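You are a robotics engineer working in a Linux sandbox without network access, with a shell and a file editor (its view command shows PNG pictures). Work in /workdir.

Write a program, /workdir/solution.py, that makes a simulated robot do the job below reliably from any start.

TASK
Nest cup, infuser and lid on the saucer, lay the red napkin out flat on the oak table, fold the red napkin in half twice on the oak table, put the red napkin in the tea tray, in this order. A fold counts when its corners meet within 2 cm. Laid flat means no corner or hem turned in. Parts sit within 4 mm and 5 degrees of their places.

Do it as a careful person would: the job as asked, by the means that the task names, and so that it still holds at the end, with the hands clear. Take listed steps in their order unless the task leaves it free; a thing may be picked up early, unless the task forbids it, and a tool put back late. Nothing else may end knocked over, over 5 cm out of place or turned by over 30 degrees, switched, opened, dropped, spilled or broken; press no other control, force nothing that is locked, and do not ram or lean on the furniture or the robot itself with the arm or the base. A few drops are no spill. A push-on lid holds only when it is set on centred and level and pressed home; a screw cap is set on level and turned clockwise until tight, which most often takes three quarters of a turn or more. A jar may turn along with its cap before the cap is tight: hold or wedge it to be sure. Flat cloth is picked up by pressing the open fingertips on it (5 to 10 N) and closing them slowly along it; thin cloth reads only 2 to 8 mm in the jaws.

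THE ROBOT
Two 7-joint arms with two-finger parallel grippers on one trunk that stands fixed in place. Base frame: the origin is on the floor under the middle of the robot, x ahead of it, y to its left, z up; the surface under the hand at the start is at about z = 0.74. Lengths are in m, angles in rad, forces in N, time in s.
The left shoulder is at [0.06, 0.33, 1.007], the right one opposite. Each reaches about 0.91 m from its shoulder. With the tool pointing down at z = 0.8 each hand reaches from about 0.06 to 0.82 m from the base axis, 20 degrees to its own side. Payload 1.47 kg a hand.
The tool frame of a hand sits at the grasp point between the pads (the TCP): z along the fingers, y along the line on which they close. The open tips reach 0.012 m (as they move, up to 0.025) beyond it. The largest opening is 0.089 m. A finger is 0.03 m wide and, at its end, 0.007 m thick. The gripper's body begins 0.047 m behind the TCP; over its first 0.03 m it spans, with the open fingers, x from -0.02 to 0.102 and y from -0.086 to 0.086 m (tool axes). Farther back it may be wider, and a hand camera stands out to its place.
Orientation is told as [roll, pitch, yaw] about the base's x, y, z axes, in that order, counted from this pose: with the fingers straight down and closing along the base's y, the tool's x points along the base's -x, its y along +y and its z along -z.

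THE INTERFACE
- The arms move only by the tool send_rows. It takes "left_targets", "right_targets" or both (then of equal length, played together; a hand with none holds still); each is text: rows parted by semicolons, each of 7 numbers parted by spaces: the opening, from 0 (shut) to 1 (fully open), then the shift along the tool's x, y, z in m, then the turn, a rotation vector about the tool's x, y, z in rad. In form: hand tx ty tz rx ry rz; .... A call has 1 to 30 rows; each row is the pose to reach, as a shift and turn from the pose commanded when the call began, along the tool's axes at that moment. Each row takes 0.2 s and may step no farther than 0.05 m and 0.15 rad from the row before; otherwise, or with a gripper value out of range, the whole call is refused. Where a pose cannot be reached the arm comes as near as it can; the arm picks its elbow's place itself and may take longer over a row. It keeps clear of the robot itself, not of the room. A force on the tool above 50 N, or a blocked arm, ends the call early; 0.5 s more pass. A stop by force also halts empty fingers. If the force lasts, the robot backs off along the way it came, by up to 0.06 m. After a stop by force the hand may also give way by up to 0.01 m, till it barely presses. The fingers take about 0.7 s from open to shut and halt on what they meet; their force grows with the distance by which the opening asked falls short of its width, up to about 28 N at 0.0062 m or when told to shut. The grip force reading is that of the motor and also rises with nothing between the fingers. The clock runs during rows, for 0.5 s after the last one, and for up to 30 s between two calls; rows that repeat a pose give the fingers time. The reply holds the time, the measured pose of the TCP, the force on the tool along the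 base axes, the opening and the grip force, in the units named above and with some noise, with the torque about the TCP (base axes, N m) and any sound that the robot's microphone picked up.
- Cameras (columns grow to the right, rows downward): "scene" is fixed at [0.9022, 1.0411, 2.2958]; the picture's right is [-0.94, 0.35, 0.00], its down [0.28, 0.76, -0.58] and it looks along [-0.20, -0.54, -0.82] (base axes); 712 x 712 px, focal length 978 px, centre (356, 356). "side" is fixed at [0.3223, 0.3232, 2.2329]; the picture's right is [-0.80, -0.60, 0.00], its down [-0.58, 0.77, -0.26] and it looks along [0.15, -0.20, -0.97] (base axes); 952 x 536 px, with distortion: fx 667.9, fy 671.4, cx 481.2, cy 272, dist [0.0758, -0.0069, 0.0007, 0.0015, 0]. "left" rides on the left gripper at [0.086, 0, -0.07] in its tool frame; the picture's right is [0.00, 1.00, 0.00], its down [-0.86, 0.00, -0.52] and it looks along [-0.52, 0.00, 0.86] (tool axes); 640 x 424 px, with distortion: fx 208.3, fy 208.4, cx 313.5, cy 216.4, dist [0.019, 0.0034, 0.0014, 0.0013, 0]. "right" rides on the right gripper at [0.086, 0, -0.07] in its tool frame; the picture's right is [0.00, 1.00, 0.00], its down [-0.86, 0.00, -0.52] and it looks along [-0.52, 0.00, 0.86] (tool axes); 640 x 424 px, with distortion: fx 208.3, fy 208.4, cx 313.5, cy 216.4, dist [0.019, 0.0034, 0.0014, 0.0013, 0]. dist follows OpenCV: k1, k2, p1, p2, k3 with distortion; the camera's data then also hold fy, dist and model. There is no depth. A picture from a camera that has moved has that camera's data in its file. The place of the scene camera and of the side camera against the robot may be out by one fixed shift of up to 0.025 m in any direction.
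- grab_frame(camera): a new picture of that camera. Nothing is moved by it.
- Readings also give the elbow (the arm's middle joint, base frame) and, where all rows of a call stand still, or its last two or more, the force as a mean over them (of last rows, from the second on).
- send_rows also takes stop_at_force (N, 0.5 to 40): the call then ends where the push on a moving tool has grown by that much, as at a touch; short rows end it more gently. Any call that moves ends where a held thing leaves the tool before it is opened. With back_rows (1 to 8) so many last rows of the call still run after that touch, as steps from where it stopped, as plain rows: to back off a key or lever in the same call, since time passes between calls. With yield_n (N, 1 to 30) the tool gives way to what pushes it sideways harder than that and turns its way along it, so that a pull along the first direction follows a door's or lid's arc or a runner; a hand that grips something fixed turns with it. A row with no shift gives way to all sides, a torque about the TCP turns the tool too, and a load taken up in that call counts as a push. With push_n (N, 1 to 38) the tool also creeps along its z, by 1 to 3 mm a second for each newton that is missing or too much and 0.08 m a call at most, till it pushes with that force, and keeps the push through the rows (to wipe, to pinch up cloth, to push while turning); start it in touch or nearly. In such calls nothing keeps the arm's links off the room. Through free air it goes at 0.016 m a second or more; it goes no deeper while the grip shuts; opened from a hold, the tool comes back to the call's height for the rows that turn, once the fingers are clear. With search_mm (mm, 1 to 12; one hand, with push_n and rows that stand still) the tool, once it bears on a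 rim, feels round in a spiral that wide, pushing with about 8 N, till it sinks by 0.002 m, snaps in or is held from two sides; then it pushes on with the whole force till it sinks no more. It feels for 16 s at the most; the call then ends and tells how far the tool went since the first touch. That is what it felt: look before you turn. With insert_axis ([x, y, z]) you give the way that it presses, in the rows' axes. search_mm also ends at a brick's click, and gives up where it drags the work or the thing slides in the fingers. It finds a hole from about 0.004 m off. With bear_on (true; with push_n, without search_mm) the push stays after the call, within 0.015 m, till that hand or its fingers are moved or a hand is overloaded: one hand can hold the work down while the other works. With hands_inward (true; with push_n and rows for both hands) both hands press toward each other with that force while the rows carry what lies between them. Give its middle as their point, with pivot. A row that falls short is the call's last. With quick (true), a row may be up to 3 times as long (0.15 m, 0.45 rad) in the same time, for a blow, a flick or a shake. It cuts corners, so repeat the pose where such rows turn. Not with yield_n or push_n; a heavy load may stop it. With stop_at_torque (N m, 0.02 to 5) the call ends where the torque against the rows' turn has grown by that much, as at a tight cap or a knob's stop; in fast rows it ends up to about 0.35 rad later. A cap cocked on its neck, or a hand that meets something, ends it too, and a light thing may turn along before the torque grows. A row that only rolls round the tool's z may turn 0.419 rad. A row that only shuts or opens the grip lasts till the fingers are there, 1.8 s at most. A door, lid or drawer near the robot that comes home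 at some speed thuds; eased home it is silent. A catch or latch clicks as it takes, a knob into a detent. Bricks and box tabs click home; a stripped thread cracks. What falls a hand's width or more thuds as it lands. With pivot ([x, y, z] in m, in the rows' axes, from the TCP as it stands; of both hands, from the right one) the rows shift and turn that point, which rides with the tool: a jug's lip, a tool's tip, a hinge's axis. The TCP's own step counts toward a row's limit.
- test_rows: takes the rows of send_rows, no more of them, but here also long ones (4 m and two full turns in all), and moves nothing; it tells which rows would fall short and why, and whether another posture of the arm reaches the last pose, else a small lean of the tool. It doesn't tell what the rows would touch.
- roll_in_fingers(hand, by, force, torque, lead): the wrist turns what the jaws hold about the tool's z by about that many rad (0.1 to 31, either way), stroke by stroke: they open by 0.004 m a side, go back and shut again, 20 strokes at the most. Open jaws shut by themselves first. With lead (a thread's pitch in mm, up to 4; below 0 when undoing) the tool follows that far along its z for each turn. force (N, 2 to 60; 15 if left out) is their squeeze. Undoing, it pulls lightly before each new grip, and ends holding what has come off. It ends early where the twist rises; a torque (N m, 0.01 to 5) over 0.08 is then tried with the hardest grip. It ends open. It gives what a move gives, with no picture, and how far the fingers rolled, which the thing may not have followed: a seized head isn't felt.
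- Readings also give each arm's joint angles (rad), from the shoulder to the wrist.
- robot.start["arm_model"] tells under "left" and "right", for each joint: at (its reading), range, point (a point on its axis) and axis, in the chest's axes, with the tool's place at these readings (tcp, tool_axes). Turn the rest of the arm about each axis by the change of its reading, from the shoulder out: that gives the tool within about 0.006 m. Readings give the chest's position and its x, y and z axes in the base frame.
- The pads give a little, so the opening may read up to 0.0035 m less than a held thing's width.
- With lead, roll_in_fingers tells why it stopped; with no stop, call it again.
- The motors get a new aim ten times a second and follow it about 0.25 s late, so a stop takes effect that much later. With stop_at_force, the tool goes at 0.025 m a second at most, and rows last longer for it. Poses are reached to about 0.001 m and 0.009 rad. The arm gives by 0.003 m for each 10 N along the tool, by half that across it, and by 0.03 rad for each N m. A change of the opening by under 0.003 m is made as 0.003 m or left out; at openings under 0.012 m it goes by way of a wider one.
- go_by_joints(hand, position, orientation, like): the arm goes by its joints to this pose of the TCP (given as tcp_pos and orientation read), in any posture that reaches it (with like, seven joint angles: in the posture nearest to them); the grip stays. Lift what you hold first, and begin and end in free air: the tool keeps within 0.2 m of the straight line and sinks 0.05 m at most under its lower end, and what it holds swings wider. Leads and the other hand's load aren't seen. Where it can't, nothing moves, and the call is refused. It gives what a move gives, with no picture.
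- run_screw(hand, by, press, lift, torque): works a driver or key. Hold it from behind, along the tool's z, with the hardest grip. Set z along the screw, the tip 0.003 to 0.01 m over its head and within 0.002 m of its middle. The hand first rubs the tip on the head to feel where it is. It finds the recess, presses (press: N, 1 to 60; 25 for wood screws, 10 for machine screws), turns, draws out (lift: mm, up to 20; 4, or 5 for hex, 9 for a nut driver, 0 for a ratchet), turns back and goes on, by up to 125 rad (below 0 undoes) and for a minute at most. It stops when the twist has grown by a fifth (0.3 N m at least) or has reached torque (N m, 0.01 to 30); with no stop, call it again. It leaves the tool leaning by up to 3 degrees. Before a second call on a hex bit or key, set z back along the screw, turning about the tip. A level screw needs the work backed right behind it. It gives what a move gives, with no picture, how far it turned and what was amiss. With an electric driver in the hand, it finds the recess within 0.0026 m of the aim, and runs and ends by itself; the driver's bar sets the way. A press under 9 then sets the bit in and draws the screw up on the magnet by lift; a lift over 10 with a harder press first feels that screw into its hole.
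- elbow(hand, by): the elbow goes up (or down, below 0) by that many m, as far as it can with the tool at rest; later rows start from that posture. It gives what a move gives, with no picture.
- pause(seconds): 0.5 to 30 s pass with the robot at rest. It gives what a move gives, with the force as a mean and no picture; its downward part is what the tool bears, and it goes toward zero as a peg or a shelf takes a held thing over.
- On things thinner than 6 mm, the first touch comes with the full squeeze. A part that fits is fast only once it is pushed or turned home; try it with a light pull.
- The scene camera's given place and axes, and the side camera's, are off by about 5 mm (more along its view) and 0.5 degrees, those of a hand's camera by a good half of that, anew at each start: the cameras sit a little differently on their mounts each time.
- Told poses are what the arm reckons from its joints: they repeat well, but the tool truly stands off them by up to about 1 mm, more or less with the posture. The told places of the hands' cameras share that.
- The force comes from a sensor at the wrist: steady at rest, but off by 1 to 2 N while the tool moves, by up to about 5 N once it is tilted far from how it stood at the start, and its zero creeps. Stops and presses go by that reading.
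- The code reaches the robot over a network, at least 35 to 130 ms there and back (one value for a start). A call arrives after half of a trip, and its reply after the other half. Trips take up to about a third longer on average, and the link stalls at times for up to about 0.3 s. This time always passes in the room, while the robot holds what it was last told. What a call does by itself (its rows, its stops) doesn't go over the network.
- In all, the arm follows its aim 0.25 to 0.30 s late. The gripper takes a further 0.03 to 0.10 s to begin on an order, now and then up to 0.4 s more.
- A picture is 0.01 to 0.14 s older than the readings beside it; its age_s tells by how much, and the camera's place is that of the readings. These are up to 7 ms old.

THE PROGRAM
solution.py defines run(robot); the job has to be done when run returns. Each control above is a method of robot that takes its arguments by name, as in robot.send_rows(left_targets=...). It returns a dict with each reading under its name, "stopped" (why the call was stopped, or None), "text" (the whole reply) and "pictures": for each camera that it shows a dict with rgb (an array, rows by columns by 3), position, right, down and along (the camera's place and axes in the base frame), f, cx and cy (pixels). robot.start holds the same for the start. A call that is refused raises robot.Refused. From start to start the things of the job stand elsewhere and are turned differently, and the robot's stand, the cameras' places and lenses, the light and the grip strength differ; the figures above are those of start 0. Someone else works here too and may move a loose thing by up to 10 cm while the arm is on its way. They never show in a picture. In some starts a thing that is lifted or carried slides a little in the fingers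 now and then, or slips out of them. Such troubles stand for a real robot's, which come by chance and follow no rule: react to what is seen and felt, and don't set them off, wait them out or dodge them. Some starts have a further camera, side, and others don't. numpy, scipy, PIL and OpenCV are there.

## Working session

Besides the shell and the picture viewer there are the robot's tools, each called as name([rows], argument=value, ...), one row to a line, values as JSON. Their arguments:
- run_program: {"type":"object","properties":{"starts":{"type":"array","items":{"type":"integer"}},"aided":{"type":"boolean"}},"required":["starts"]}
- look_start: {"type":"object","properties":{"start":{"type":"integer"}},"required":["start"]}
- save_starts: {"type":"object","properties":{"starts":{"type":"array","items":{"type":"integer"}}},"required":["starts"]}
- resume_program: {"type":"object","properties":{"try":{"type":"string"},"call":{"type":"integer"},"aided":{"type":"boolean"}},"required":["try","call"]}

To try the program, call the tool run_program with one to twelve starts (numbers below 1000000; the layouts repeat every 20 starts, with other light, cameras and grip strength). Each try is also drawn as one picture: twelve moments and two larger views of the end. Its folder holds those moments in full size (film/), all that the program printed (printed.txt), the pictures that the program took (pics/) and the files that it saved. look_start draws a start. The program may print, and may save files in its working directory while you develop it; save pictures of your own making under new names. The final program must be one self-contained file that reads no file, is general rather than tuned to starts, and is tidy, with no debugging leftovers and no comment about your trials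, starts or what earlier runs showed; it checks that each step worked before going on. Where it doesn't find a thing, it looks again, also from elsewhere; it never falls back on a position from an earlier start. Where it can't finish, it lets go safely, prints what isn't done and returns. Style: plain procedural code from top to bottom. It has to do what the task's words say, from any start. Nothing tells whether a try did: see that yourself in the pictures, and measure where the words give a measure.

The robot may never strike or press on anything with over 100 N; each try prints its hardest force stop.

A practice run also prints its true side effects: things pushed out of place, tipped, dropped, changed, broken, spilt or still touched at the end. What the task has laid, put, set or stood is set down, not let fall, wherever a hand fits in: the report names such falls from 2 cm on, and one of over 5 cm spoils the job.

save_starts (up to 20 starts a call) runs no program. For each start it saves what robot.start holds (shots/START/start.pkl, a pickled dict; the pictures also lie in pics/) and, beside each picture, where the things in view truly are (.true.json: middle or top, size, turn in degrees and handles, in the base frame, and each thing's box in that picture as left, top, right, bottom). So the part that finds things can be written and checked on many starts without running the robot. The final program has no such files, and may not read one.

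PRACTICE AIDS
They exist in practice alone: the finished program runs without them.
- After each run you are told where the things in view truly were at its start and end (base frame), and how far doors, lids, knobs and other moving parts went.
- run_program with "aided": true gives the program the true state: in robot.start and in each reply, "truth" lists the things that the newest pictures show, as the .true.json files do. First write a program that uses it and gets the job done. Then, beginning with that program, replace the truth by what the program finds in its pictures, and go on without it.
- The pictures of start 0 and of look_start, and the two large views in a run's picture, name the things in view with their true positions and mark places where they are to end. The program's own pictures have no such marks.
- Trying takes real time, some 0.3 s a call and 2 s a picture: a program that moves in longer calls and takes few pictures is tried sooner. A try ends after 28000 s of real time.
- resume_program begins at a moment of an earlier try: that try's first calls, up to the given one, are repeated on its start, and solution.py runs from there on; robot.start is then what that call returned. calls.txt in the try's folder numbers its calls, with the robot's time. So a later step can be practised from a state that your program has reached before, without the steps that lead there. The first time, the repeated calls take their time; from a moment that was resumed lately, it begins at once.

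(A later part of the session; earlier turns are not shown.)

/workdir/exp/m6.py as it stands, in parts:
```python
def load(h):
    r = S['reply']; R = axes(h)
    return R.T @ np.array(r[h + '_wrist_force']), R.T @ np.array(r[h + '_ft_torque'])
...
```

```bash
cd /workdir && cat src/35_see_cloth.py src/50_survey.py src/65_flatten.py
```

```text
# ---------------------------------------------------------------- seeing the napkin

RES = 0.001
PERIOD = 0.0298
SLIVER = 0.0035
TRUE_CORNER = 0.8


def disc(radius):
    n = 2 * int(round(radius / RES)) + 1
    return cv2.getStructuringElement(cv2.MORPH_ELLIPSE, (n, n))


def local_mean(values, where, width):
    small = lambda image: cv2.GaussianBlur(cv2.resize(np.float32(image), None, fx=0.125, fy=0.125, interpolation=cv2.INTER_AREA), (0, 0), width / RES / 8)
    mean = (small(values * where) + 1e-4 * np.median(values[where])) / (small(where) + 1e-4)
    return cv2.resize(mean, values.shape[::-1])


def map_cloth(pic, middle, reach, z=TABLE + 0.001):
    """A map of the table round middle with the napkin's outline, or None if the napkin is not there."""
    n = int(2 * reach / RES) // 8 * 8
    corner = np.asarray(middle[:2]) - reach
    free = np.zeros(pic['rgb'].shape[:2], np.uint8)
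    free[2:int(pic['cy']) + 28, 2:-2] = 1
    seen = topview(pic, corner, (n, n), RES, z, free) > 0
    top = cv2.GaussianBlur(topview(pic, corner, (n, n), RES, z).astype(np.float32), (0, 0), 1) + 8
    redness, yellowness = np.log(top[..., 0] / top[..., 1]), np.log(top[..., 1] / top[..., 2])
    table = seen & (corner[1] + RES * np.arange(n) < S['edge'] + 0.004)
    if table.sum() < 5000:
        return None
    dye = redness - yellowness
    plain, strongest = np.percentile(dye[table], [10, 99.7])
    red = cv2.morphologyEx(np.uint8(table & (dye > plain + np.clip(0.65 * (strongest - plain), 0.42, 0.65))), cv2.MORPH_OPEN, disc(0.002))
    count, label, stats, _ = cv2.connectedComponentsWithStats(cv2.dilate(red, disc(0.02)))
    if red.sum() < 300:
        return None
    red &= label == 1 + stats[1:, cv2.CC_STAT_AREA].argmax()
    away = cv2.distanceTransform(1 - red, cv2.DIST_L2, 3) * RES
    core = cv2.morphologyEx(red, cv2.MORPH_CLOSE, disc(0.012)) > 0
    ring, pale = table & (away > 0.03) & (away < 0.08), core & (away > 0.003)
    if ring.sum() < 300 or pale.sum() < 100:
        return None
    low, high = local_mean(yellowness, pale, 0.05), local_mean(yellowness, ring, 0.03)
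    cover = np.clip(np.maximum((high - yellowness) / np.maximum(high - low, 0.08),
                               (dye - local_mean(dye, ring, 0.03)) / 1.0), 0, 1) * table * (away < 0.032)
    mask = cv2.morphologyEx(np.uint8((cover > 0.5) | (cv2.erode(np.uint8(core), disc(0.003)) > 0)), cv2.MORPH_OPEN, disc(0.002))
    outline = max(cv2.findContours(mask, cv2.RETR_EXTERNAL, cv2.CHAIN_APPROX_NONE)[0], key=cv2.contourArea)
    mask = cv2.drawContours(mask * 0, [outline], 0, 1, -1)
    outline = corner + RES * outline[:, 0, ::-1]
    if np.sum(outline[:, 0] * np.roll(outline[:, 1], -1) - outline[:, 1] * np.roll(outline[:, 0], -1)) < 0:
        outline = outline[::-1]
    return {'corner': corner, 'mask': np.float32(mask), 'seen': np.float32(seen), 'outline': outline, 'red': np.clip(redness, -1, 1.5),
            'area': mask.sum() * RES ** 2, 'middle': corner + RES * np.argwhere(mask).mean(0),
            'whole': bool(seen[cv2.dilate(mask, disc(0.006)) > 0].all()), 'top': top}


def sample(view, layer, pts):
    ij = np.float32((pts - view['corner']) / RES).reshape(-1, pts.shape[-2], 2)
    return cv2.remap(view[layer], ij[..., 1], ij[..., 0], cv2.INTER_LINEAR).reshape(pts.shape[:-1])


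def fit_corner(view, tip, inward):
    """Fits a corner of the napkin, hems and checks, near a tip of the outline: place, way in, kind and match."""
    steps = np.arange(0.0015, 0.046, 0.003)
    u, v = (g.ravel() for g in np.meshgrid(steps, steps))
    weight = np.exp(-(u + v) / 0.05)
    stripe = lambda t: np.tanh(2 * np.sin(2 * np.pi * (t - SLIVER) / PERIOD))
    patterns = np.array([(a * stripe(u) + 1.6) * (b * stripe(v) + 1.6) for a, b in ((1, 1), (1, -1), (-1, -1), (-1, 1))])
    patterns -= np.average(patterns, 1, weight)[:, None]
    patterns *= weight / np.sqrt((patterns ** 2) @ weight)[:, None]
    rim = np.arange(0.004, 0.036, 0.004)
    inner = np.array([np.r_[rim, rim * 0 + 0.0035], np.r_[rim * 0 + 0.0035, rim]])
    outer = np.array([np.r_[rim - 0.004, rim * 0 - 0.004, -0.003], np.r_[rim * 0 - 0.004, rim - 0.004, -0.003]])
    shifts = np.stack(np.meshgrid(*[np.arange(-0.0075, 0.008, 0.0015)] * 2), -1).reshape(-1, 1, 2)
    best = {'match': -1}
    for way in heading(inward) + np.radians(np.arange(-24, 25, 4)):
        hems = np.array([unit(way - np.pi / 4), unit(way + np.pi / 4)])
        red = sample(view, 'red', tip + shifts + np.c_[u, v] @ hems)
        red -= np.average(red, 1, weight)[:, None]
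        likeness = red @ patterns.T / np.sqrt((red ** 2) @ weight + 1e-3)[:, None]
        shape = sample(view, 'mask', tip + shifts + inner.T @ hems).mean(1) - sample(view, 'mask', tip + shifts + outer.T @ hems).mean(1)
        match = likeness * np.clip(shape, 0, 1)[:, None]
        i, kind = np.unravel_index(match.argmax(), match.shape)
        if match[i, kind] > best['match']:
            best = {'at': tip + shifts[i, 0], 'in': unit(way), 'kind': int(kind), 'match': float(match[i, kind])}
    return best


def weave(view, xy):
    """The direction of the checks round a place, up to quarter turns."""
    steps = np.arange(-0.021, 0.022, 0.002)
    pts = xy + np.stack(np.meshgrid(steps, steps, indexing='ij'), -1)
    gx, gy = np.gradient(sample(view, 'red', pts))
    slope = (gx + 1j * gy) * cv2.erode(sample(view, 'mask', pts), np.ones((5, 5)))
    return np.angle((slope ** 4 / (np.abs(slope) ** 2 + 1e-6)).sum()) / 4


def find_tips(view):
    """The tips of the outline. A tip's match is high where it is a true corner that lies flat."""
    outline = view['outline']
    length = np.r_[0, np.cumsum(np.linalg.norm(np.diff(outline, axis=0, append=outline[:1]), axis=1))]
    along = np.arange(0, length[-1], 0.002)
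    pts = np.stack([np.interp(along, length[:-1], outline[:, k], period=length[-1]) for k in (0, 1)], -1)
    ahead, behind = (sum(np.roll(pts, -side * k, 0) - pts for k in range(4, 16)) for side in (1, -1))
    angle = (heading(behind.T) - heading(ahead.T)) % (2 * np.pi)
    tips = []
    for i in np.argsort(angle):
        if angle[i] > 2.4 or len(tips) > 11:
            break
        near = np.arange(i - 8, i + 9) % len(pts)
        if angle[i] <= angle[near].min() and sample(view, 'seen', pts[i] + 0.006 * unit(np.arange(6)).T).min() > 0.5:
            inward = unit(heading(ahead[i]) + angle[i] / 2)
            tip = fit_corner(view, pts[i], inward)
            if tip['match'] < TRUE_CORNER:
                tip.update({'at': pts[i], 'in': inward})
            if all(np.linalg.norm(tip['at'] - other['at']) > 0.012 for other in tips):
                tips.append(dict(tip, angle=angle[i], weave=weave(view, pts[i] + 0.03 * inward)))
    return tips



def oblong(view):
    """The least rectangle round the napkin: its middle, the way of its long side, and its size."""
    middle, size, angle = cv2.minAreaRect(np.float32(view['outline']))
    return np.array(middle), unit(np.radians(angle) + (size[0] < size[1]) * np.pi / 2), np.sort(size)[::-1]


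def shift_between(view, close, xy):
    """How far a close map shows the checks round xy from where an earlier map has them. None if the napkin has moved."""
    if close is None:
        return None
    grid = lambda reach, step: np.stack(np.meshgrid(*[np.arange(-reach, reach + step / 2, step)] * 2), -1).reshape(-1, 2)
    patch = xy + grid(0.05, 0.0025)
    patch = patch[(sample(view, 'mask', patch) > 0.5) & (sample(close, 'seen', patch) > 0.5)]
    shifts = grid(0.009, 0.001)
    if len(patch) < 100:
        return None
    likeness = np.corrcoef(sample(view, 'red', patch), sample(close, 'red', patch + shifts[:, None]))[0, 1:]
    shift = shifts[np.nan_to_num(likeness).argmax()]
    around = xy + grid(0.18, 0.004)
    around = around[sample(close, 'seen', around + shift) > 0.5]
    before, now = sample(view, 'mask', around), sample(close, 'mask', around + shift)
    log('   shift', shift * 1000, 'likeness %.2f overlap %.2f' % (likeness.max(), np.minimum(before, now).sum() / np.maximum(before, now).sum()))  # dbg
    if likeness.max() > 0.6 and np.minimum(before, now).sum() > 0.85 * np.maximum(before, now).sum():
        return shift
# ---------------------------------------------------------------- looking round

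PARK = {'left': np.array([0.42, 0.46, 1.10]), 'right': np.array([0.45, -0.36, 1.10])}
TRAY_VIEWS = [(0.58, -0.25, 1.10), (0.60, -0.08, 1.06), (0.60, -0.42, 1.06), (0.45, -0.25, 1.06)]


def go(hand, p, R):
    """Goes to a pose through free air, by the joints if it is far or turned much."""
    turn = Rotation.from_matrix(axes(hand).T @ R).magnitude()
    if (turn > 0.8 or np.linalg.norm(p - pos(hand)) > 0.25) and min(p[2], pos(hand)[2]) > 0.9 and jump(hand, p, R):
        return True
    return move(hand, p, R=R)


def park(hand):
    if pos(hand)[2] < 0.95:
        move(hand, at(pos(hand), 0.96))
    jump(hand, PARK[hand], tool()) or move(hand, PARK[hand], R=tool())


def calibrate(hand, poses):
    """Measures where the hand's camera truly sits, from its own fingertips in front of the light table."""
    brightest = 0
    for p, R in poses:
        go(hand, p, R)
        pic = look(hand)
        brightest = np.maximum(brightest, pic['rgb'])
        shift = camera_shift(dict(pic, rgb=brightest), pos(hand), axes(hand))
        log('shift', hand, shift)  # dbg
        if shift is not None:
            S['shift'][hand] = shift
            return


def survey():
    """Finds the tray and the free strip of table beside it."""
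    grip(HANDS, 1.0)
    if pos('right')[1] < -0.4:
        move('right', PARK['right'])
    park('left')
    calibrate('right', [(np.array([x, y, 0.98]), tool(np.pi / 2)) for x, y in ((0.58, 0.02), (0.62, 0.04), (0.55, 0.0))])
    for view in TRAY_VIEWS:
        go('right', np.array(view), tool())
        middle, angle, score = find_tray(look('right'))
        if score > 0.5:
            break
    else:
        raise Failed('the tea tray is not found')
    S['tray'], S['tray way'] = middle, unit(angle)
    for x, y in ((0.60, 0.36), (0.62, 0.48), (0.58, 0.28)):
        go('left', np.array([x, y, 1.08]), tool())
        S['edge'] = find_left_edge(look('left'))
        if S['edge']:
            break
    else:
        raise Failed("the table's edge is not found")
    calibrate('left', [(np.array([x, S['edge'] - dy, 0.91]), tool()) for x, dy in ((0.52, 0.2), (0.6, 0.19), (0.55, 0.23))])
    park('left')
    log('tray', middle, np.degrees(angle), score, 'edge', S['edge'])  # dbg

# ---------------------------------------------------------------- laying the napkin flat

NEAR_HEM = 0.30
INSET, FLAP = 0.013, 0.034
OUTWARD = {'left': 1, 'right': -1}
# Strokes (x, z) of the hands. Drawn over the table's near edge, a hem that is turned under comes out again.
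OVER_THE_EDGE = [(0.19, 1.08), (0.19, 0.94), (0.30, 0.91), (0.50, 0.795)]
TOWARD_THE_ROBOT = [(0.71, 1.08), (0.70, 1.04), (0.62, 1.005), (0.43, 0.80)]


def choose_lane():
    """y of the middle of the free strip of table on which the napkin is worked."""
    way = S['tray way']
    sides = np.linspace(-0.5, 0.5, 21)
    tray = np.array([S['tray'] + a * TRAY_SIZE[0] * way + b * TRAY_SIZE[1] * np.array([-way[1], way[0]]) for a in sides for b in sides])
    S['tray side'] = tray[tray[:, 0] < 0.72, 1].max()
    S['lane'] = min(max(0.1, S['tray side'] + 0.25), (S['tray side'] + S['edge']) / 2)


def flat_corners(view):
    """The napkin's corners (near right, far right, far left, near left) if it lies flat, else None."""
    tips = sorted(view['tips'], key=lambda t: -t['match'])[:4]
    if len(tips) < 4 or tips[3]['match'] < 0.65:
        return None
    tips.sort(key=lambda t: heading(t['at'] - view['middle']))
    corners = np.array([t['at'] for t in tips])
    sides = np.roll(corners, -1, 0) - corners
    lengths = np.linalg.norm(sides, axis=1)
    out = np.max([(view['outline'] - c) @ [s[1], -s[0]] / n for c, s, n in zip(corners, sides, lengths)], axis=0)
    log('   flat?', lengths, 'area %.4f' % view['area'], 'out %.4f %.4f' % (out.min(), out.max()), [round(t['match'], 2) for t in tips])  # dbg
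    if lengths.min() > SIDE - 0.011 and out.min() > -0.011 and view['area'] > 0.975 * SIDE ** 2 and min(t['match'] for t in tips) > 0.75:
        return corners


def tip_worth(tip):
    failures = sum(np.linalg.norm(tip['at'] - xy) < 0.02 for xy in S['tried'])
    return tip['match'] + is_corner(tip) + 0.3 * max(0.0, 1.9 - tip['angle']) - 0.8 * failures


def neighbours(a, b):
    """Whether two tips are true corners with one hem between them: their checks then differ."""
    return is_corner(a) and is_corner(b) and (a['kind'] - b['kind']) % 2 == 1


def tip_pinches(hand, tip, toward, goal=None, then=None):
    """The ways to pinch a tip. The cloth rises best along its weave; the ridge should point toward the other hand."""
    if tip['match'] > TRUE_CORNER:
        u, v = sorted((unit(heading(tip['in']) + s * np.pi / 4) for s in (-1, 1)), key=lambda hem: -(hem @ toward))
        options = [(INSET * u + FLAP * v, u, -v, 0.0, INSET), (FLAP * u + INSET * v, v, -u, 0.6, FLAP + 0.017)]
    else:
        u = unit(heading(tip['in']) + np.clip(wrap(heading(toward) - heading(tip['in'])), -0.8, 0.8))
        options = [(0.028 * tip['in'], unit(tip['weave'] + k * np.pi / 2), -tip['in'], 0.2, 0.035) for k in (0, 1)]
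        options += [(0.026 * tip['in'], tip['in'], np.zeros(2), 0.0 if tip['angle'] < 1.1 else 0.5, 0.03)]
    turn = 0.0 if then is None else wrap(heading(then) - heading(u))
    return [dict(way, turn=turn, inset=inset, flap=np.sign(flap @ way['pose'][1][:2, 1]), end=np.sign(-offset @ way['pose'][1][:2, 0]))
            for offset, ridge, flap, cost, inset in options for way in pinches(hand, tip['at'] + offset, ridge, cost, goal, turn)]


def stroke_of(view, left, right):
    """The way along x in which the hands lead the napkin with its face up, and the x at which they end."""
    across = left['at'] - right['at']
    if (view['middle'] - right['at']) @ [across[1], -across[0]] > 0:
        return -1, NEAR_HEM + 0.035
    return 1, NEAR_HEM + SIDE - 0.045


def choose_tips(view):
    """The two tips that are best to lift the napkin by, and the pinches for them (None if out of reach)."""
    options = []
    heap = view['area'] < 0.8 * SIDE ** 2
    tips = sorted(view['tips'], key=tip_worth)[-6:]
    for a in tips:
        for b in tips:
            apart = a['at'] - b['at']
            diagonal = heap and is_corner(a) and is_corner(b) and not neighbours(a, b)
            if (0.12 if heap else 0.24) < np.linalg.norm(apart) < SIDE + 0.012 and apart[1] > -0.3 * abs(apart[0]) and not diagonal:
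                way, end = stroke_of(view, a, b)
                grasps = pinch_pair(*(tip_pinches(hand, tip, -side * apart, np.array([end, S['lane'] + side * 0.15]), [0, -side])
                                      for hand, tip, side in (('left', a, 1), ('right', b, -1))))
                worth = tip_worth(a) + tip_worth(b) + min(np.linalg.norm(apart), 0.3)
                if heap:
                    worth += neighbours(a, b) * (3 if grasps else 1) + 0.5 * apart[1]
                else:
                    worth += 3 * way - 2.5 * (apart[1] > abs(apart[0])) * S['unturned']
                if grasps:
                    worth += 0.6 - 0.5 * (grasps['left']['cost'] + grasps['right']['cost'])
                if grasps or (view['area'] < 0.45 * SIDE ** 2 and b['at'][0] > 0.5):
                    options.append((worth, a, b, grasps))
    if not options:
        return None, tips[-1], None
    left, right, grasps = max(options, key=lambda option: option[0])[1:]
    apart = left['at'] - right['at']
    S['unturned'] = not heap and apart[1] > abs(apart[0])
    return left, right, grasps


def drag(tip):
    """The left hand draws the napkin by a tip to where the right hand reaches it."""
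    goal = np.array([0.38, S['lane'] - 0.11])
    ways = [way for side in (-1, 1) for way in tip_pinches('left', tip, unit(heading(tip['in']) + side * 0.7))]
    grasp = min(ways, key=lambda way: way['cost'], default=None)
    if grasp is None:
        raise Failed('the napkin is out of reach')
    if pinch_tips({'left': tip}, {'left': grasp}):
        start = fingertips('left')[:2]
        if np.linalg.norm(start - goal) > 0.2:
            turn = wrap(heading(start - goal) - heading(tip['in']))
            yaw = np.pi + heading(goal - SHOULDER['left']) + np.clip(wrist_turn('left', goal, grasp['yaw']) + turn, -2.4, 2.4)
            lead({'left': [(*start, TABLE + 0.05, grasp['yaw']), (*(goal + SKIM * unit(heading(start - goal))), TABLE + 0.04, yaw)]})
            skim('left', goal, yaw)
            S['napkin'] = goal + [0.14, 0.11]
        else:
            lay_in_line('left')
    put_down()


def spread_and_lay(view, left, right, grasps):
    """Lifts the napkin by two tips, draws them apart and lays it down in one long stroke."""
    if not pinch_tips({'left': left, 'right': right}, grasps):
        return put_down()
    way, end = stroke_of(view, left, right)
    yaws = {}
    for hand, grasp in grasps.items():
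        spot = np.array([0.5, S['lane'] + OUTWARD[hand] * 0.15])
        yaws[hand] = np.pi + heading(spot - SHOULDER[hand]) + np.clip(wrist_turn(hand, spot, grasp['yaw']) + grasp['turn'], -2.5, 2.5)
    places = lambda half, *steps: {hand: [(x, S['lane'] + OUTWARD[hand] * half, z, yaws[hand]) for x, z in steps] for hand in HANDS}
    half = np.linalg.norm(fingertips('left') - fingertips('right')) / 2
    full = (SIDE - grasps['left']['inset'] - grasps['right']['inset']) / 2 - 0.001
    if half > full - 0.006 or (neighbours(left, right) and view['area'] < 0.8 * SIDE ** 2):
        half = full = max(full, min(half, 0.152))
    log('   lay', 'way', way, 'half %.3f' % half, [(round(wrap(g['yaw']), 1), g['tilt'], round(g['turn'], 1), round(g['inset'], 3)) for g in grasps.values()])  # dbg
    if not (lead({hand: [(*fingertips(hand)[:2], 0.9, grasps[hand]['yaw'])] for hand in HANDS}, step=0.04)
            and lead(places(half, (0.44, 1.09)), step=0.04)):
        return put_down()
    if half < full:
        half = full if lead(places(full, (0.44, 1.09)), step=0.002, stop_at_force=2) else (fingertips('left') - fingertips('right'))[1] / 2 - 0.005
        log('   taut %.3f' % (2 * half), gap('left'), gap('right'))  # dbg
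    stroke = OVER_THE_EDGE if way > 0 else TOWARD_THE_ROBOT
    if all(holds(hand) for hand in HANDS) and lead(places(half, (0.44, 1.09), stroke[0]), step=0.03, hold=3):
        snap(HANDS, 'hang')  # dbg
        if lead(places(half, *stroke[1:], (end - way * 0.03, TABLE + 0.036))):
            lead(places(half, (end - way * SKIM, TABLE + 0.005), (end, TABLE + 0.004)), step=0.008)
    S['napkin'] = np.array([0.48, S['lane']])
    put_down()


def spread_further(view):
    """One step toward a flat napkin: by two tips if both hands reach them, else by one."""
    left, right, grasps = choose_tips(view)
    log('pair' if grasps else 'drag', *[(t['at'], round(t['match'], 2), int(t['kind'])) for t in (left, right) if t])  # dbg
    if grasps:
        spread_and_lay(view, left, right, grasps)
    else:
        drag(right)
```

```bash
cd /workdir && cat src/dbg.py exp/su16.py exp/m9.py exp/w1.py exp/w2.py src/90_run.py; cat tools/res.sh tools/b.sh; ls runs | tail -5
```

```text
import time, pickle
T0 = time.time()
np.set_printoptions(precision=4, suppress=True, linewidth=220)
def log(*a):
    with open('log.txt', 'a') as f:
        print('%6.1f %4.0f' % (S['reply']['time'], time.time() - T0), *a, file=f)
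def save(hand, pic):
    S['n'] = S.get('n', 0) + 1
    with open('shots.txt', 'a') as f:
        print(S['n'], hand, S['reply']['time'], *S['shift'][hand], file=f)
def truth(name, cam='scene'):
    for t in S['robot'].grab_frame(camera=cam).get('truth', []):
        if name in t['name'] and 'centre' in t: return t
def true_log(name, cam, tag=''):
    if 'truth' not in S['robot'].start: return
    t = truth(name, cam)
    if t: log('   TRUE', tag, name, {k: v for k, v in t.items() if k in ('centre', 'tilt', 'foot_top_z', 'own_corners', 'lies_open', 'top_z')})
    return t

def show(v, text=''):
    t = true_log('napkin', 'scene')
    im = np.uint8(np.clip(v['top'] - 8, 0, 255))[::-1, ::-1].copy(); n = im.shape[0]
    P = lambda p: (int(round(n - 1 - (p[1] - v['corner'][1]) / RES)), int(round(n - 1 - (p[0] - v['corner'][0]) / RES)))
    for p in v['outline'][::3]: im[P(p)[1], P(p)[0]] = (0, 0, 255)
    for p in (t['own_corners'] if t else ()): cv2.circle(im, P(p), 6, (0, 255, 255), 2)
    for k in v.get('tips', ()):
        cv2.line(im, P(k['at']), P(k['at'] + 0.02 * k['in']), (0, 255, 0) if k['match'] > 0.75 else (255, 0, 255) if 'known' in k else (0, 0, 0), 2)
        q = P(k['at'] - 0.018 * k['in']); cv2.putText(im, '%d' % (k['match'] * 100), (q[0] - 12, q[1] + 5), 0, 0.6, (0, 0, 0), 2)
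    c = P((v['outline'].min(0) + v['outline'].max(0)) / 2); h = 220
    im = np.pad(im, ((h, h), (h, h), (0, 0)))[c[1]:c[1] + 2 * h, c[0]:c[0] + 2 * h].copy()
    S['v'] = S.get('v', 0) + 1
    cv2.putText(im, '%d t%.0f A%.2f %s %s' % (S['v'], S['reply']['time'], v['area'] / SIDE ** 2, t and t['lies_open'], text), (3, 432), 0, 0.7, (255, 255, 255), 2)
    cv2.imwrite('v%02d.jpg' % S['v'], im[:, :, ::-1])
import os
def ticket(name):
    for k in range(100):
        try:
            os.mkdir('/tmp/tk_%s_%d' % (name, k)); return k
        except FileExistsError: pass
def setup(robot, edge=0.54, lane=0.25, stack=(0.49, -0.45), tray=(0.481, -0.357, 23)):
    begin(robot); S.update(edge=edge, lane=lane, stack=np.array(stack), tray=np.array(tray[:2])); S['tray way'] = unit(np.radians(tray[2]))
    for h in HANDS:
        if gap(h) < 0.012: S['opening'][h] = 0.0
def tc(cam='scene'):
    return np.array(truth('napkin', cam)['own_corners'])

import traceback
def guarded(f, *a):
    try:
        return f(*a)
    except Failed as e:
        print('FAILED', e); log('FAILED', e)
    except Exception as e:
        print('CRASH', repr(e)[:100]); log(traceback.format_exc())

FILM = []
def snap(hands, tag):
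    if not S.get('snap'): return
    for hand in hands:
        pic = S['robot'].grab_frame(camera=hand)['pictures'][hand]
        u, v = project(pic, (pos(hand) + axes(hand) @ [0.014, 0, TIP])[None])[0][0].astype(int)
        im = pic['rgb'][max(v - 70, 0):v + 40, u - 90:u + 90, ::-1].copy()
        cv2.putText(im, '%s %s %.0f' % (hand[0], tag, S['reply']['time']), (2, 10), 0, 0.35, (255, 255, 255), 1)
        FILM.append(im); cv2.imwrite('f%03d_%s.png' % (len(FILM), tag), im)

def pairs(c):
    d = np.linalg.norm(c[:, None] - c, axis=-1)
    return np.round(1000 * np.sort(d[np.triu_indices(4, 1)]))
def note(tag, seen=None):
    if 'truth' not in S['robot'].start: return
    middle, along, across = S['frame']
    loc = lambda p: np.round(1000 * (np.asarray(p)[..., :2] - middle) @ np.array([along, across]).T).astype(int)
    c = tc()
    if tag == 'start' and 'top' in S:
        T, B = (k[np.argsort(c[k, :2] @ along)] for k in (S['top'][:2], S['top'][2:])); S['order'] = [B[0], T[0], T[1], B[1]]
    elif tag == 'start' or 'order' not in S: S['order'] = np.argsort(c[:, :2] @ along + np.sign((c[:, :2] - middle) @ along) * 10 + c[:, 2] * 20)
    c = c[S['order']]
    log('RES', tag, 'a', loc(c)[:, 0], 's', loc(c)[:, 1], 'z', np.round(1000 * (c[:, 2] - TABLE)).astype(int), 'max', int(pairs(c)[-1]),
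        *([None if seen[h] is None else loc(seen[h]) for h in HANDS] if seen else ['tip', loc(fingertips('left')), gap('left'), gap('right')]))
def mark_top():
    if 'truth' in S['robot'].start: S['top'] = np.argsort(tc()[:, 0])
def resume(robot):
    setup(robot, 0.542, 0.347, [0.529, 0.049], [0.487, -0.103, 75.0]); S['tray side'] = 0.1525
    S['shift'] = {h: np.array(v) for h, v in SH.items()}
def run(robot):
    resume(robot); guarded(job, robot)
SH = {'right': [-0.00189, -0.00084, 0.00044], 'left': [0.00115, 0.00199, -1e-05]}
CASES = [(0.04, 0.45, 0.016, 1.0), (0.04, 0.45, 0.016, 1.5)]
def job(robot):
    up, op, deeper, flap = CASES[ticket('m9a')]
    S['order'] = [1, 2, 3, 0]; S['tilt'] = {hand: 0.2 for hand in HANDS}
    between = (fingertips('left') - fingertips('right'))[:2]; across = unit(heading(between))
    S['frame'] = fingertips('left')[:2] - 0.075 * across, across[::-1] * [1, -1], across
    lead({hand: [(*fingertips(hand)[:2], TABLE + up, yaw_of(hand))] for hand in HANDS}, step=0.01); note('up')
    for hand in ('right', 'left'):
        p, R = pos(hand), axes(hand)
        play({hand: [(p, R, op), (p - deeper * UP, R, op), (p - deeper * UP, R, op), (p - deeper * UP, R, 0.25), (p - deeper * UP, R, 0.1), (p - deeper * UP, R, 0), (p - deeper * UP, R, 0)]})
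        note(hand); look(hand)
    end = np.array([0.50, 0.2225])
    places = lambda steps: {hand: [(*(end + [ahead, 0] + span * unit(SLANT + np.pi / 2)), TABLE + z, SLANT - OUTWARD[hand] * np.pi / 2)
                                       for ahead, z in steps] for hand, span in zip(HANDS, (np.linalg.norm(between) + 0.001, 0))}
    path = [(-0.23, 0.16), (-0.23, 0.135), (-0.17, 0.115), (-0.115, 0.095), (-0.08, 0.065), (-0.055, 0.03), (-0.04, 0.016), (0, 0.006)]
    lead({hand: [(*fingertips(hand)[:2], TABLE + 0.16, yaw_of(hand))] for hand in HANDS}, step=0.02)
    S['tilt'] = {hand: 0.05 for hand in HANDS}
    lead(places(path[:1]), hold=2)
    S['frame'] = end, unit(SLANT), unit(SLANT + np.pi / 2); note('hang'); look('left')
    lead(places(path[1:6]), step=0.02); note('30')
    lead(places(path[6:]), step=0.008); note('down'); look('left')
    S['held'] = {hand: {'opening': 0.8, 'flap': flap * np.sign(axes(hand)[0, 1])} for hand in HANDS}
    put_down(); note('end')
    S['napkin'] = end + [-0.07, 0.06]; is_packet(look_at_napkin())
def job(robot):
    begin(robot); S['snap'] = True
    S['hem'] = (0.012, 0.007)[ticket('w1a') % 2]; log('hem', S['hem'])
    survey()
    nest_tea()
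    choose_lane()
    log('lane', S['lane'], S['tray side'], S['edge'], S['stack'], S['tray'], np.degrees(heading(S['tray way'])), S['shift'])
    folds = 0
    for _ in range(30):
        if time.time() - T0 > 1500: return print('timeout')
        view = look_at_napkin()
        corners = flat_corners(view)
        if folds == 2 and is_packet(view):
            carry_to_tray(view)
            park('right'); park('left')
            go('right', *tips_at('right', at(S['napkin'], 1.0), np.pi)); look('right'); park('right')
            return print('done', pairs(tc()))
        elif folds and is_strip(view):
            second_fold(view); folds = 2
        elif corners is not None:
            first_fold(view, corners); folds = 1
        else:
            S['snap'] = False; spread_further(view); folds = 0; S['snap'] = True
def run(robot):
    guarded(job, robot)
CASES = [('stagger', 0.007), (0.88, 0.007), ('stagger', 0.003), (0.88, 0.003), (0.72, 0.005)]
def job(robot):
    begin(robot)
    k = ticket('w2a')
    survey()
    S['stack'] = find_in_tray('saucer')
    choose_lane()
    log('lane', S['lane'], S['tray side'], S['edge'], S['stack'], S['tray'], np.degrees(heading(S['tray way'])), S['shift'])
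    folds = trials = 0
    for _ in range(30):
        if time.time() - T0 > (1300 if folds else 700): return print('timeout')
        view = look_at_napkin()
        corners = flat_corners(view)
        if folds == 2 and is_packet(view):
            return print('done', pairs(tc()))
        elif folds and is_strip(view):
            S['kind'], S['hem'] = CASES[(k + trials) % len(CASES)]; trials += 1; log('RES case', S['kind'], S['hem'])
            if trials < 4 and time.time() - T0 < 1000:
                pinch_midline(view); put_down()
            else:
                second_fold(view); folds = 2
        elif corners is not None:
            first_fold(view, corners); folds = 1
        else:
            spread_further(view); folds = 0
def run(robot):
    guarded(job, robot)
# ---------------------------------------------------------------- the job

def begin(robot):
    S.update(robot=robot, reply=robot.start, opening={}, shift={}, tilt={}, held={}, released=[], tried=[], unturned=False)
    for hand in HANDS:
        S['opening'][hand] = min(1.0, gap(hand) / WIDEST)
        S['shift'][hand] = np.zeros(3)
        S['tilt'][hand] = 0.0

#!/bin/bash
# res.sh RUN [pattern]
cd /workdir; for d in $(ls -d runs/$1_start* | sort -t t -k3 -n); do echo "== ${d##*_}"; grep -E "${2:-RES|strip\?|Error|FAILED}" $d/log.txt | sed -E 's/np.float64//g; s/array//g; s/[()]//g; s/ +/ /g; s/\[ /[/g; s/RES //' | cut -d' ' -f4- | cut -c1-${3:-125}; done
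#!/bin/bash
# build: all of src plus the given experiment files
cd /workdir; tools/mk.sh src/[0-9]*.py src/dbg.py "$@"
159_start16
160_start16
161_start16
162_start16
163_start16
```

```bash
cd /workdir && for r in 159 160 161 162 163; do tools/res.sh $r RES 150 | tail -9; done
```

```text
== start16
start a [-169 -168 164 169] s [76 71 82 80] z [1 10 1 1] max 338 tip [-65 13] 0.0424 0.0421
pinch a [-134 -134 129 137] s [78 74 84 80] z [1 7 2 1] max 272 tip [-1 75] 0.0031 0.0039
hang a [-215 -235 -213 -218] s [203 204 204 191] z [43 50 47 28] max 30 tip [-222 201] 0.0031 0.0039
[1 2 3 0] 0.1405977192227242
== start16
A
110 a [-164 -163 -146 -174] s [180 180 183 172] z [1 8 1 1] max 30 tip [-111 172] 0.0031 0.0039
35 a [-157 -155 -140 -168] s [174 169 178 166] z [1 13 1 1] max 31 tip [-53 156] 0.0031 0.0039
down a [-124 -123 -106 -132] s [159 151 168 156] z [2 14 1 1] max 29 tip [0 142] 0.0031 0.0044
end a [-124 -123 -103 -129] s [158 150 170 157] z [2 14 1 1] max 31 tip [29 141] 0.0603 0.0603
packet? [0.1816 0.1742] fill 0.926 [5. 14. 16. 24. 29. 31.] [0.94, 0.85, 0.68, 0.66, 0.52]
== start16
B
110 a [-164 -163 -147 -174] s [180 180 183 172] z [1 8 1 1] max 29 tip [-111 172] 0.0031 0.0039
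35 a [-155 -154 -138 -166] s [171 168 174 164] z [1 13 1 1] max 29 tip [-70 160] 0.0031 0.0039
down a [-155 -153 -137 -166] s [170 167 174 164] z [1 13 1 1] max 30 tip [-66 159] 0.0031 0.0039
upright a [-126 -125 -105 -129] s [156 150 167 154] z [1 13 1 1] max 29 tip [-1 141] 0.0031 0.0044
end a [-125 -125 -100 -125] s [158 150 170 157] z [2 13 1 1] max 34 tip [28 142] 0.0603 0.0603
packet? [0.1813 0.1733] fill 0.930 [1. 14. 14. 28. 28. 34.] [0.91, 0.87, 0.83, 0.69, 0.47]
== start16
up a [-118 -119 117 125] s [82 77 82 78] z [1 9 2 1] max 244 tip [0 75] 0.0031 0.0039
right a [-117 -116 116 125] s [80 75 80 76] z [1 9 2 1] max 241 tip [0 75] 0.0031 0.0031
left a [-115 -114 110 116] s [80 75 84 82] z [1 8 1 1] max 230 tip [0 75] 0.0031 0.0031
hang a [-225 -237 -220 -224] s [205 204 213 205] z [31 41 44 29] max 20 tip [-222 201] 0.0031 0.0031
30 a [-162 -157 -135 -161] s [165 161 176 166] z [1 11 1 1] max 29 tip [-53 157] 0.0031 0.0031
down a [-116 -111 -92 -116] s [155 150 167 156] z [1 12 1 1] max 28 tip [2 142] 0.0031 0.0031
end a [-114 -110 -90 -113] s [157 152 168 159] z [1 12 1 1] max 28 tip [31 142] 0.0785 0.0785
packet? [0.1794 0.1746] fill 0.927 [2. 13. 13. 25. 27. 28.] [0.93, 0.82, 0.75, 0.68, 0.52]
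== start16
hang a [-200 -183 -207 -202] s [146 142 153 141] z [35 41 55 34] max 30 tip [-190 141] 0.0031 0.0031
85 a [-158 -149 -146 -164] s [148 147 158 149] z [1 1 3 2] max 20 tip [-85 142] 0.0031 0.0031
down a [-122 -115 -110 -128] s [146 146 155 146] z [2 1 4 2] max 20 tip [0 142] 0.0031 0.0031
[0.0, -0.1, 0.2] [0.1, 0.1, 0.1]
open a [-122 -115 -110 -128] s [146 146 155 146] z [2 1 4 3] max 20 tip [0 142] 0.0179 0.0172
end a [-122 -115 -110 -128] s [146 146 155 146] z [2 1 4 3] max 20 tip [23 142] 0.0179 0.0172
packet? [0.171 0.1013] fill 0.647 [5. 8. 11. 13. 16. 20.] [0.47, 0.59]
```

```bash
cd /workdir && tools/res.sh 158 "RES|lane" 150 | grep -vE "RES case" | grep -E "==|hang|end|lane|packet|down" | head -40; cat src/55_tea.py
```

```text
== start2
lane 0.10312152867043795 -0.14687847132956205 0.392 [0.3376 -0.4159] [0.48 -0.355] 22.500000000000004 {'left': [-0.0016, 0.0011, 0.0005], 'right': [0.
hang a [-220 -221 -206 -226] s [197 204 191 173] z [7 10 13 1] max 32 tip [-222 192] 0.0027 0.0045
down a [-126 -129 -101 -127] s [147 149 147 128] z [1 1 1 1] max 33 tip [-1 133] 0.0027 0.0045
end a [-117 -120 -90 -116] s [146 148 147 127] z [1 2 1 1] max 33 tip [38 133] 0.06 0.0603
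packet? [0.1786 0.1726] fill 0.950 [3. 19. 21. 27. 30. 33.] [0.85, 0.96, 0.86, 0.45]
== start4
lane 0.2497112558246079 -0.0002887441753920833 0.548 [0.6837 -0.1457] [0.535 -0.195] 18.0 {'left': [-0.0032, 0.0034, 0.0092], 'right': [-0.001 , -0.00
== start5
lane 0.10131133153524546 -0.14868866846475454 0.442 [0.3909 -0.554 ] [0.45 -0.41] 69.0 {'left': [0.0012, 0.0024, -0.0008], 'right': [0.0019, -0.001 , 
== start6
lane 0.19500000000000006 -0.05499999999999994 0.594 [0.3313 -0.182 ] [0.49 -0.185] 0.0 {'left': [-0.0011, 0.0014, -0. ], 'right': [-0.0065, 0.0004, 0.
end a [-167 -173 157 168] s [74 68 75 75] z [1 4 2 1] max 341 tip [0 93] 0.0355 0.0352
packet? [0.3403 0.1699] fill 0.929 [9. 10. 324. 331. 335. 341.] [0.8, 0.91, 0.7, 0.51]
end a [-167 -173 157 168] s [74 68 75 75] z [1 4 2 1] max 341 tip [0 93] 0.0355 0.0352
packet? [0.3406 0.1702] fill 0.926 [9. 10. 324. 331. 335. 341.] [0.69, 0.9, 0.79, 0.53]
end a [-167 -173 157 168] s [74 68 75 75] z [1 4 2 1] max 341 tip [0 90] 0.0355 0.0352
packet? [0.3404 0.1699] fill 0.929 [9. 10. 324. 331. 335. 341.] [0.91, 0.66, 0.81, 0.51]
end a [-167 -173 157 168] s [74 68 75 75] z [1 4 2 1] max 341 tip [0 89] 0.0355 0.0352
packet? [0.3404 0.1699] fill 0.929 [9. 10. 324. 331. 335. 341.] [0.65, 0.91, 0.8, 0.52]
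end a [-167 -173 157 168] s [74 68 75 75] z [1 4 2 1] max 341 tip [0 88] 0.0355 0.0352
packet? [0.3404 0.1698] fill 0.928 [9. 10. 324. 331. 335. 341.] [0.9, 0.82, 0.67, 0.49]
end a [-167 -174 157 167] s [74 68 75 75] z [1 4 2 1] max 341 tip [0 93] 0.0355 0.0352
packet? [0.34 0.1701] fill 0.927 [9. 10. 324. 331. 335. 341.] [0.67, 0.91, 0.83, 0.53]
end a [-167 -173 157 168] s [74 68 75 75] z [1 4 2 1] max 341 tip [0 92] 0.0355 0.0352
packet? [0.3405 0.1702] fill 0.927 [9. 10. 324. 331. 335. 341.] [0.67, 0.8, 0.91, 0.48]
end a [-167 -173 157 168] s [74 68 75 75] z [1 4 2 1] max 341 tip [0 91] 0.0355 0.0352
packet? [0.341 0.1701] fill 0.926 [9. 10. 324. 331. 335. 341.] [0.9, 0.79, 0.65, 0.56]
end a [-167 -173 157 168] s [74 68 75 75] z [1 4 2 1] max 341 tip [1 89] 0.0355 0.0352
packet? [0.3401 0.1702] fill 0.927 [9. 10. 324. 331. 335. 341.] [0.66, 0.92, 0.82, 0.52]
end a [-167 -173 157 168] s [74 68 75 74] z [1 4 2 1] max 341 tip [0 89] 0.0355 0.0352
packet? [0.3401 0.1704] fill 0.927 [9. 10. 324. 331. 335. 341.] [0.67, 0.8, 0.92, 0.51]
end a [-167 -173 157 168] s [74 68 75 75] z [1 4 2 1] max 341 tip [-1 93] 0.0355 0.0352
packet? [0.3407 0.1701] fill 0.926 [9. 10. 324. 331. 335. 341.] [0.7, 0.9, 0.82, 0.53]
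end a [-167 -173 157 168] s [74 68 75 75] z [1 4 2 1] max 341 tip [0 93] 0.0355 0.0352
packet? [0.3405 0.1702] fill 0.927 [9. 10. 324. 331. 335. 341.] [0.91, 0.68, 0.81, 0.49]
end a [-167 -173 157 168] s [74 68 76 75] z [1 4 2 1] max 341 tip [0 91] 0.0355 0.0352
packet? [0.3401 0.1701] fill 0.928 [9. 10. 324. 331. 335. 341.] [0.77, 0.68, 0.91, 0.57]
end a [-167 -173 157 168] s [74 68 75 75] z [1 4 2 1] max 341 tip [-1 89] 0.0355 0.0352
packet? [0.3404 0.1699] fill 0.930 [9. 10. 324. 331. 335. 341.] [0.91, 0.68, 0.79, 0.57]
# ---------------------------------------------------------------- nesting the tea things

HEIGHT = {'saucer': 0.012, 'cup': 0.075, 'infuser': 0.063, 'lid': 0.031}
NESTED_FOOT = {'saucer': TRAY_FLOOR, 'cup': 0.7497, 'infuser': 0.7726, 'lid': 0.8287}
# For each thing: the width that is gripped, the opening to come with, and the fingertips' height over its foot.
GRASP = {'cup': (0.057, 0.9, 0.050), 'infuser': (0.057, 0.9, 0.054), 'lid': (0.017, 0.5, 0.021)}


def find_in_tray(name):
    """Looks over the tray, from one place after another, till the thing shows standing. Its middle, or None."""
    for view in TRAY_VIEWS:
        go('right', np.array(view), tool())
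        pic = look('right')
        S['places'] = {other: find_round(pic, other, S['tray'], 0.36, TRAY_FLOOR, 0.002) for other in HEIGHT}
        log('find', name, S['places'][name])  # dbg
        if S['places'][name][1] > 0.45:
            return S['places'][name][0]


def find_near(pic, name, xy, foot, reach):
    """A thing's middle from close by, or None."""
    xy, score = find_round(pic, name, xy, reach, foot, 0.0015)
    if score > 0.3:
        xy, score = find_round(pic, name, xy, 0.005, foot, 0.0006)
    log('   near', name, xy, '%.2f' % score)  # dbg
    return xy if score > 0.3 else None


def free_yaw(name, xy):
    """The hand's turn that leaves the open fingers the most room."""
    others = [p for other, (p, score) in S['places'].items()
              if other not in (name, 'saucer') and score > 0.45 and np.linalg.norm(p - xy) > 0.04]

    def merit(yaw):
        fingers = [xy + side * 0.045 * unit(yaw + np.pi / 2) for side in (-1, 1)]
        room = min([np.linalg.norm(f - p) for f in fingers for p in others] + [0.08])
        return room - 0.005 * abs(yaw - np.pi)

    return max(np.pi + np.linspace(-1.4, 1.4, 15), key=merit)


def pick(name, xy, foot):
    """Grips a tea thing from above and lifts it a little. True if it is in the hand."""
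    width, opening, tips = GRASP[name]
    yaw = free_yaw(name, xy)
    R, z = tool(yaw), foot + tips + tip_reach(width / WIDEST)
    hover = max(foot + HEIGHT[name], TRAY_FLOOR + HEIGHT['cup']) + 0.05
    go('right', at(xy, max(hover, 0.93)), R)
    move('right', at(xy + 0.02 * unit(yaw), hover), opening=opening)
    for _ in range(4):
        seen = find_near(look('right'), name, xy, foot, 0.13)
        if seen is None:
            return False
        moved, xy = np.linalg.norm(seen - xy), seen
        if moved < 0.012:
            break
        move('right', at(xy + 0.02 * unit(yaw), hover))
    move('right', at(xy, hover), at(xy, foot + HEIGHT[name] + 0.04))
    clear = move('right', at(xy, z), step=0.005, stop_at_force=4)
    seen = find_near(look('right'), name, xy, foot, 0.03) if clear else None
    if seen is None or np.linalg.norm(seen - xy) > 0.008:
        move('right', at(xy, hover))
        return False
    if np.linalg.norm(seen - xy) > 0.001:
        move('right', at(seen, z))
    touch = width / WIDEST
    grip(['right'], touch + 0.1, touch + 0.04, touch - 0.02, 0.0)
    log('gripped', name, gap('right'))  # dbg
    if abs(gap('right') - width) < 0.007 and move('right', pos('right') + 0.02 * UP, step=0.01):
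        return True
    grip(['right'], opening)
    move('right', at(pos('right'), hover))
    return False


def find_held(pic, name, foot):
    """Where the held thing's foot is, counted from the TCP, or None."""
    xy = find_near(pic, name, pos('right'), foot, 0.015)
    if xy is None:
        return None
    ray = (xy - pic['position'][:2]) / (foot + CIRCLES[name][0][1] - pic['position'][2])
    tries = [(*find_round(pic, name, xy + ray * dz, 0.002, foot + dz, 0.0006), dz) for dz in np.arange(-0.012, 0.0041, 0.001)]
    xy, score, dz = max(tries, key=lambda t: t[1])
    log('   held', name, (xy - pos('right')[:2]) * 1000, 'dz %.0f' % (dz * 1000), '%.2f' % score)  # dbg
    return at(xy, foot + dz) - pos('right')


def set_on(name, base, correction):
    """Sets the held thing on its base and lets go. False if it left the hand before."""
    width, opening, tips = GRASP[name]
    held = -(tips + tip_reach(width / WIDEST)) * UP
    rim = NESTED_FOOT[base] + HEIGHT[base]
    back = -axes('right')[:2, 0] * 0.055
    carry = max(rim, TRAY_FLOOR + HEIGHT['cup']) + 0.015 - held[2]
    for _ in range(4):
        move('right', at(pos('right'), carry), at(S['stack'] + back, carry), at(S['stack'] + back, rim + 0.03 - held[2]), step=0.025)
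        if gap('right') < width - 0.007:
            return False
        pic = look('right')
        seen = find_near(pic, base, S['stack'], NESTED_FOOT[base], 0.13)
        if seen is None:
            move('right', at(S['stack'] + back, carry + 0.08))
            seen = find_near(look('right'), base, S['stack'], NESTED_FOOT[base], 0.13)
        if seen is None:
            continue
        moved, S['stack'] = np.linalg.norm(seen - S['stack']), seen
        if moved > 0.012:
            continue
        seen = find_held(pic, name, (pos('right') + held)[2])
        held = held if seen is None else seen
        aim = S['stack'] + correction
        move('right', at(aim, rim + 0.03) - held, at(aim, rim + 0.006) - held, step=0.015)
        move('right', at(aim, NESTED_FOOT[name] - 0.012) - held, step=0.004, stop_at_force=4)
        high = (pos('right') + held)[2] - NESTED_FOOT[name]
        log('down', name, 'high %.4f' % high, S['reply']['right_wrist_force'], gap('right'))  # dbg
        if gap('right') < width - 0.007:
            return False
        if high < 0.006:
            touch = width / WIDEST
            grip(['right'], touch - 0.02, touch + 0.04, touch + 0.1, opening)
            move('right', pos('right') + 0.05 * UP, step=0.015)
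            return True
    raise Failed('the %s does not go on the %s' % (name, base))


def nest(name, base):
    """Puts one tea thing on another, and looks from above whether it sits centred."""
    xy, foot, correction = find_in_tray(name), TRAY_FLOOR, np.zeros(2)
    for _ in range(7):
        if xy is None:
            raise Failed('the %s is not found standing' % name)
        if pick(name, xy, foot):
            set_on(name, base, correction)
        move('right', at(pos('right'), 0.93), at(S['stack'] - axes('right')[:2, 0] * 0.06, 0.93), opening=1.0)
        xy, foot = find_near(look('right'), name, S['stack'], NESTED_FOOT[name], 0.012), NESTED_FOOT[name]
        true_log(name, 'right')  # dbg
        if xy is None:
            xy, foot = find_in_tray(name), TRAY_FLOOR
        elif np.linalg.norm(xy - S['stack']) > 0.0022:
            correction = correction + 0.7 * (S['stack'] - xy)
        else:
            return
    raise Failed('the %s does not sit centred on the %s' % (name, base))


def nest_tea():
    S['stack'] = find_in_tray('saucer')
    if S['stack'] is None:
        raise Failed('the saucer is not found')
    nest('cup', 'saucer')
    nest('infuser', 'cup')
    nest('lid', 'infuser')
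    park('right')
```

```bash
cd /workdir && ls shots | head -30 | tr '\n' ' '; ls shots/0 shots/0/pics; python -c "
import json,glob
t=json.load(open(glob.glob('shots/0/pics/*scene.true.json')[0]))
for x in (t if isinstance(t,list) else t['things']): print(str(x)[:260])
"
```

```text
0 1 10 11 12 13 14 15 16 17 18 19 2 20 21 22 23 24 25 26 27 28 29 3 30 31 32 33 34 35 shots/0:
pics
start.pkl

shots/0/pics:
000_left.json
000_left.png
000_left.true.json
000_right.json
000_right.png
000_right.true.json
000_scene.json
000_scene.png
000_scene.true.json
000_side.json
000_side.png
000_side.true.json
{'name': 'green cup', 'centre': [0.584, -0.339, 0.783], 'size': [0.057, 0.057, 0.075], 'yaw': -108.0, 'tilt': 0, 'foot_top_z': [0.746, 0.821], 'box': [245, 215, 275, 256]}
{'name': 'steel infuser', 'centre': [0.48, -0.305, 0.777], 'size': [0.057, 0.057, 0.063], 'yaw': -108.0, 'tilt': 0, 'foot_top_z': [0.746, 0.809], 'box': [299, 217, 327, 255]}
{'name': 'green lid', 'centre': [0.563, -0.227, 0.761], 'size': [0.058, 0.058, 0.031], 'yaw': -108.0, 'tilt': 0, 'foot_top_z': [0.746, 0.777], 'box': [273, 271, 302, 294]}
{'name': 'red napkin', 'centre': [0.708, 0.429, 0.758], 'corners': [[0.563, 0.443, 0.745], [0.682, 0.284, 0.741], [0.813, 0.451, 0.752], [0.737, 0.511, 0.741]], 'top_z': 0.795, 'own_corners': [[0.748, 0.464, 0.741], [0.803, 0.397, 0.744], [0.682, 0.284, 0.741]
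{'name': 'oak table', 'top': [0.674, -0.085, 0.74], 'size': [1.24, 0.81], 'yaw': 90.0}
{'name': 'tea tray', 'top': [0.538, -0.303, 0.746], 'size': [0.446, 0.246], 'yaw': 72.0}
{'name': 'tea tray', 'centre': [0.538, -0.303, 0.751], 'size': [0.46, 0.26, 0.022], 'yaw': 72.0, 'tilt': 0, 'foot_top_z': [0.74, 0.762], 'box': [221, 173, 351, 345]}
{'name': 'saucer', 'centre': [0.49, -0.453, 0.752], 'size': [0.11, 0.11, 0.012], 'yaw': -108.0, 'tilt': 0, 'foot_top_z': [0.746, 0.758], 'box': [263, 180, 313, 217]}
```

```bash
cd /workdir && cat > tools/layouts.py <<'E'
import json,glob,numpy as np,cv2
L=[]
for s in range(20):
    t=json.load(open(f'shots/{s}/pics/000_scene.true.json')); t=t if isinstance(t,list) else t['things']
    tray=[x for x in t if x['name']=='tea tray' and 'centre' in x][0]; tab=[x for x in t if x['name']=='oak table'][0]
    sau=[x for x in t if x['name']=='saucer']
    L.append(dict(tray=tray['centre'][:2],yaw=tray['yaw'],edge=tab['top'][1]+tab['size'][0]/2,near=tab['top'][0]-tab['size'][1]/2,stack=sau[0]['centre'][:2] if sau else None))
json.dump(L,open('layouts.json','w'))
ims=[]
for s,l in enumerate(L):
    im=np.full((230,330,3),255,np.uint8); P=lambda p:(int((0.65-p[1])*240),int((1.0-p[0])*240))
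    a=np.radians(l['yaw']); u=np.array([np.cos(a),np.sin(a)]); v=u[::-1]*[-1,1]
    c=[l['tray']+i*0.23*u+j*0.13*v for i,j in((1,1),(1,-1),(-1,-1),(-1,1))]
    cv2.polylines(im,[np.int32([P(p) for p in c])],True,(0,0,200)); cv2.rectangle(im,P((l['near'],l['edge'])),P((l['near']+.81,l['edge']-1.24)),(0,0,0))
    if l['stack']: cv2.circle(im,P(l['stack']),13,(0,150,0))
    for sh in (0.33,-0.33): cv2.circle(im,P((0.06,sh)),4,(200,0,0),-1)
    cv2.ellipse(im,P((0.06,-0.33)),(170,170),0,0,360,(200,200,200))
    for x in (0.3,0.5,0.7): cv2.circle(im,P((x,0.2)),1,(0,0,0))
    k=max(c,key=lambda p:p[1]); cv2.putText(im,'%d (%.2f,%.2f)'%(s,*k),(5,15),0,0.45,(0,0,0)); ims.append(im)
cv2.imwrite('view/m.png',np.vstack([np.hstack(ims[i:i+5]) for i in range(0,20,5)]))
E
python tools/layouts.py
```

```text
Traceback (most recent call last):
  File "/workdir/tools/layouts.py", line 5, in <module>
    tray=[x for x in t if x['name']=='tea tray' and 'centre' in x][0]; tab=[x for x in t if x['name']=='oak table'][0]
         ~~~~~~~~~~~~~~~~~~~~~~~~~~~~~~~~~~~~~~~~~~~~~~~~~~~~~~~~~^^^
IndexError: list index out of range
```

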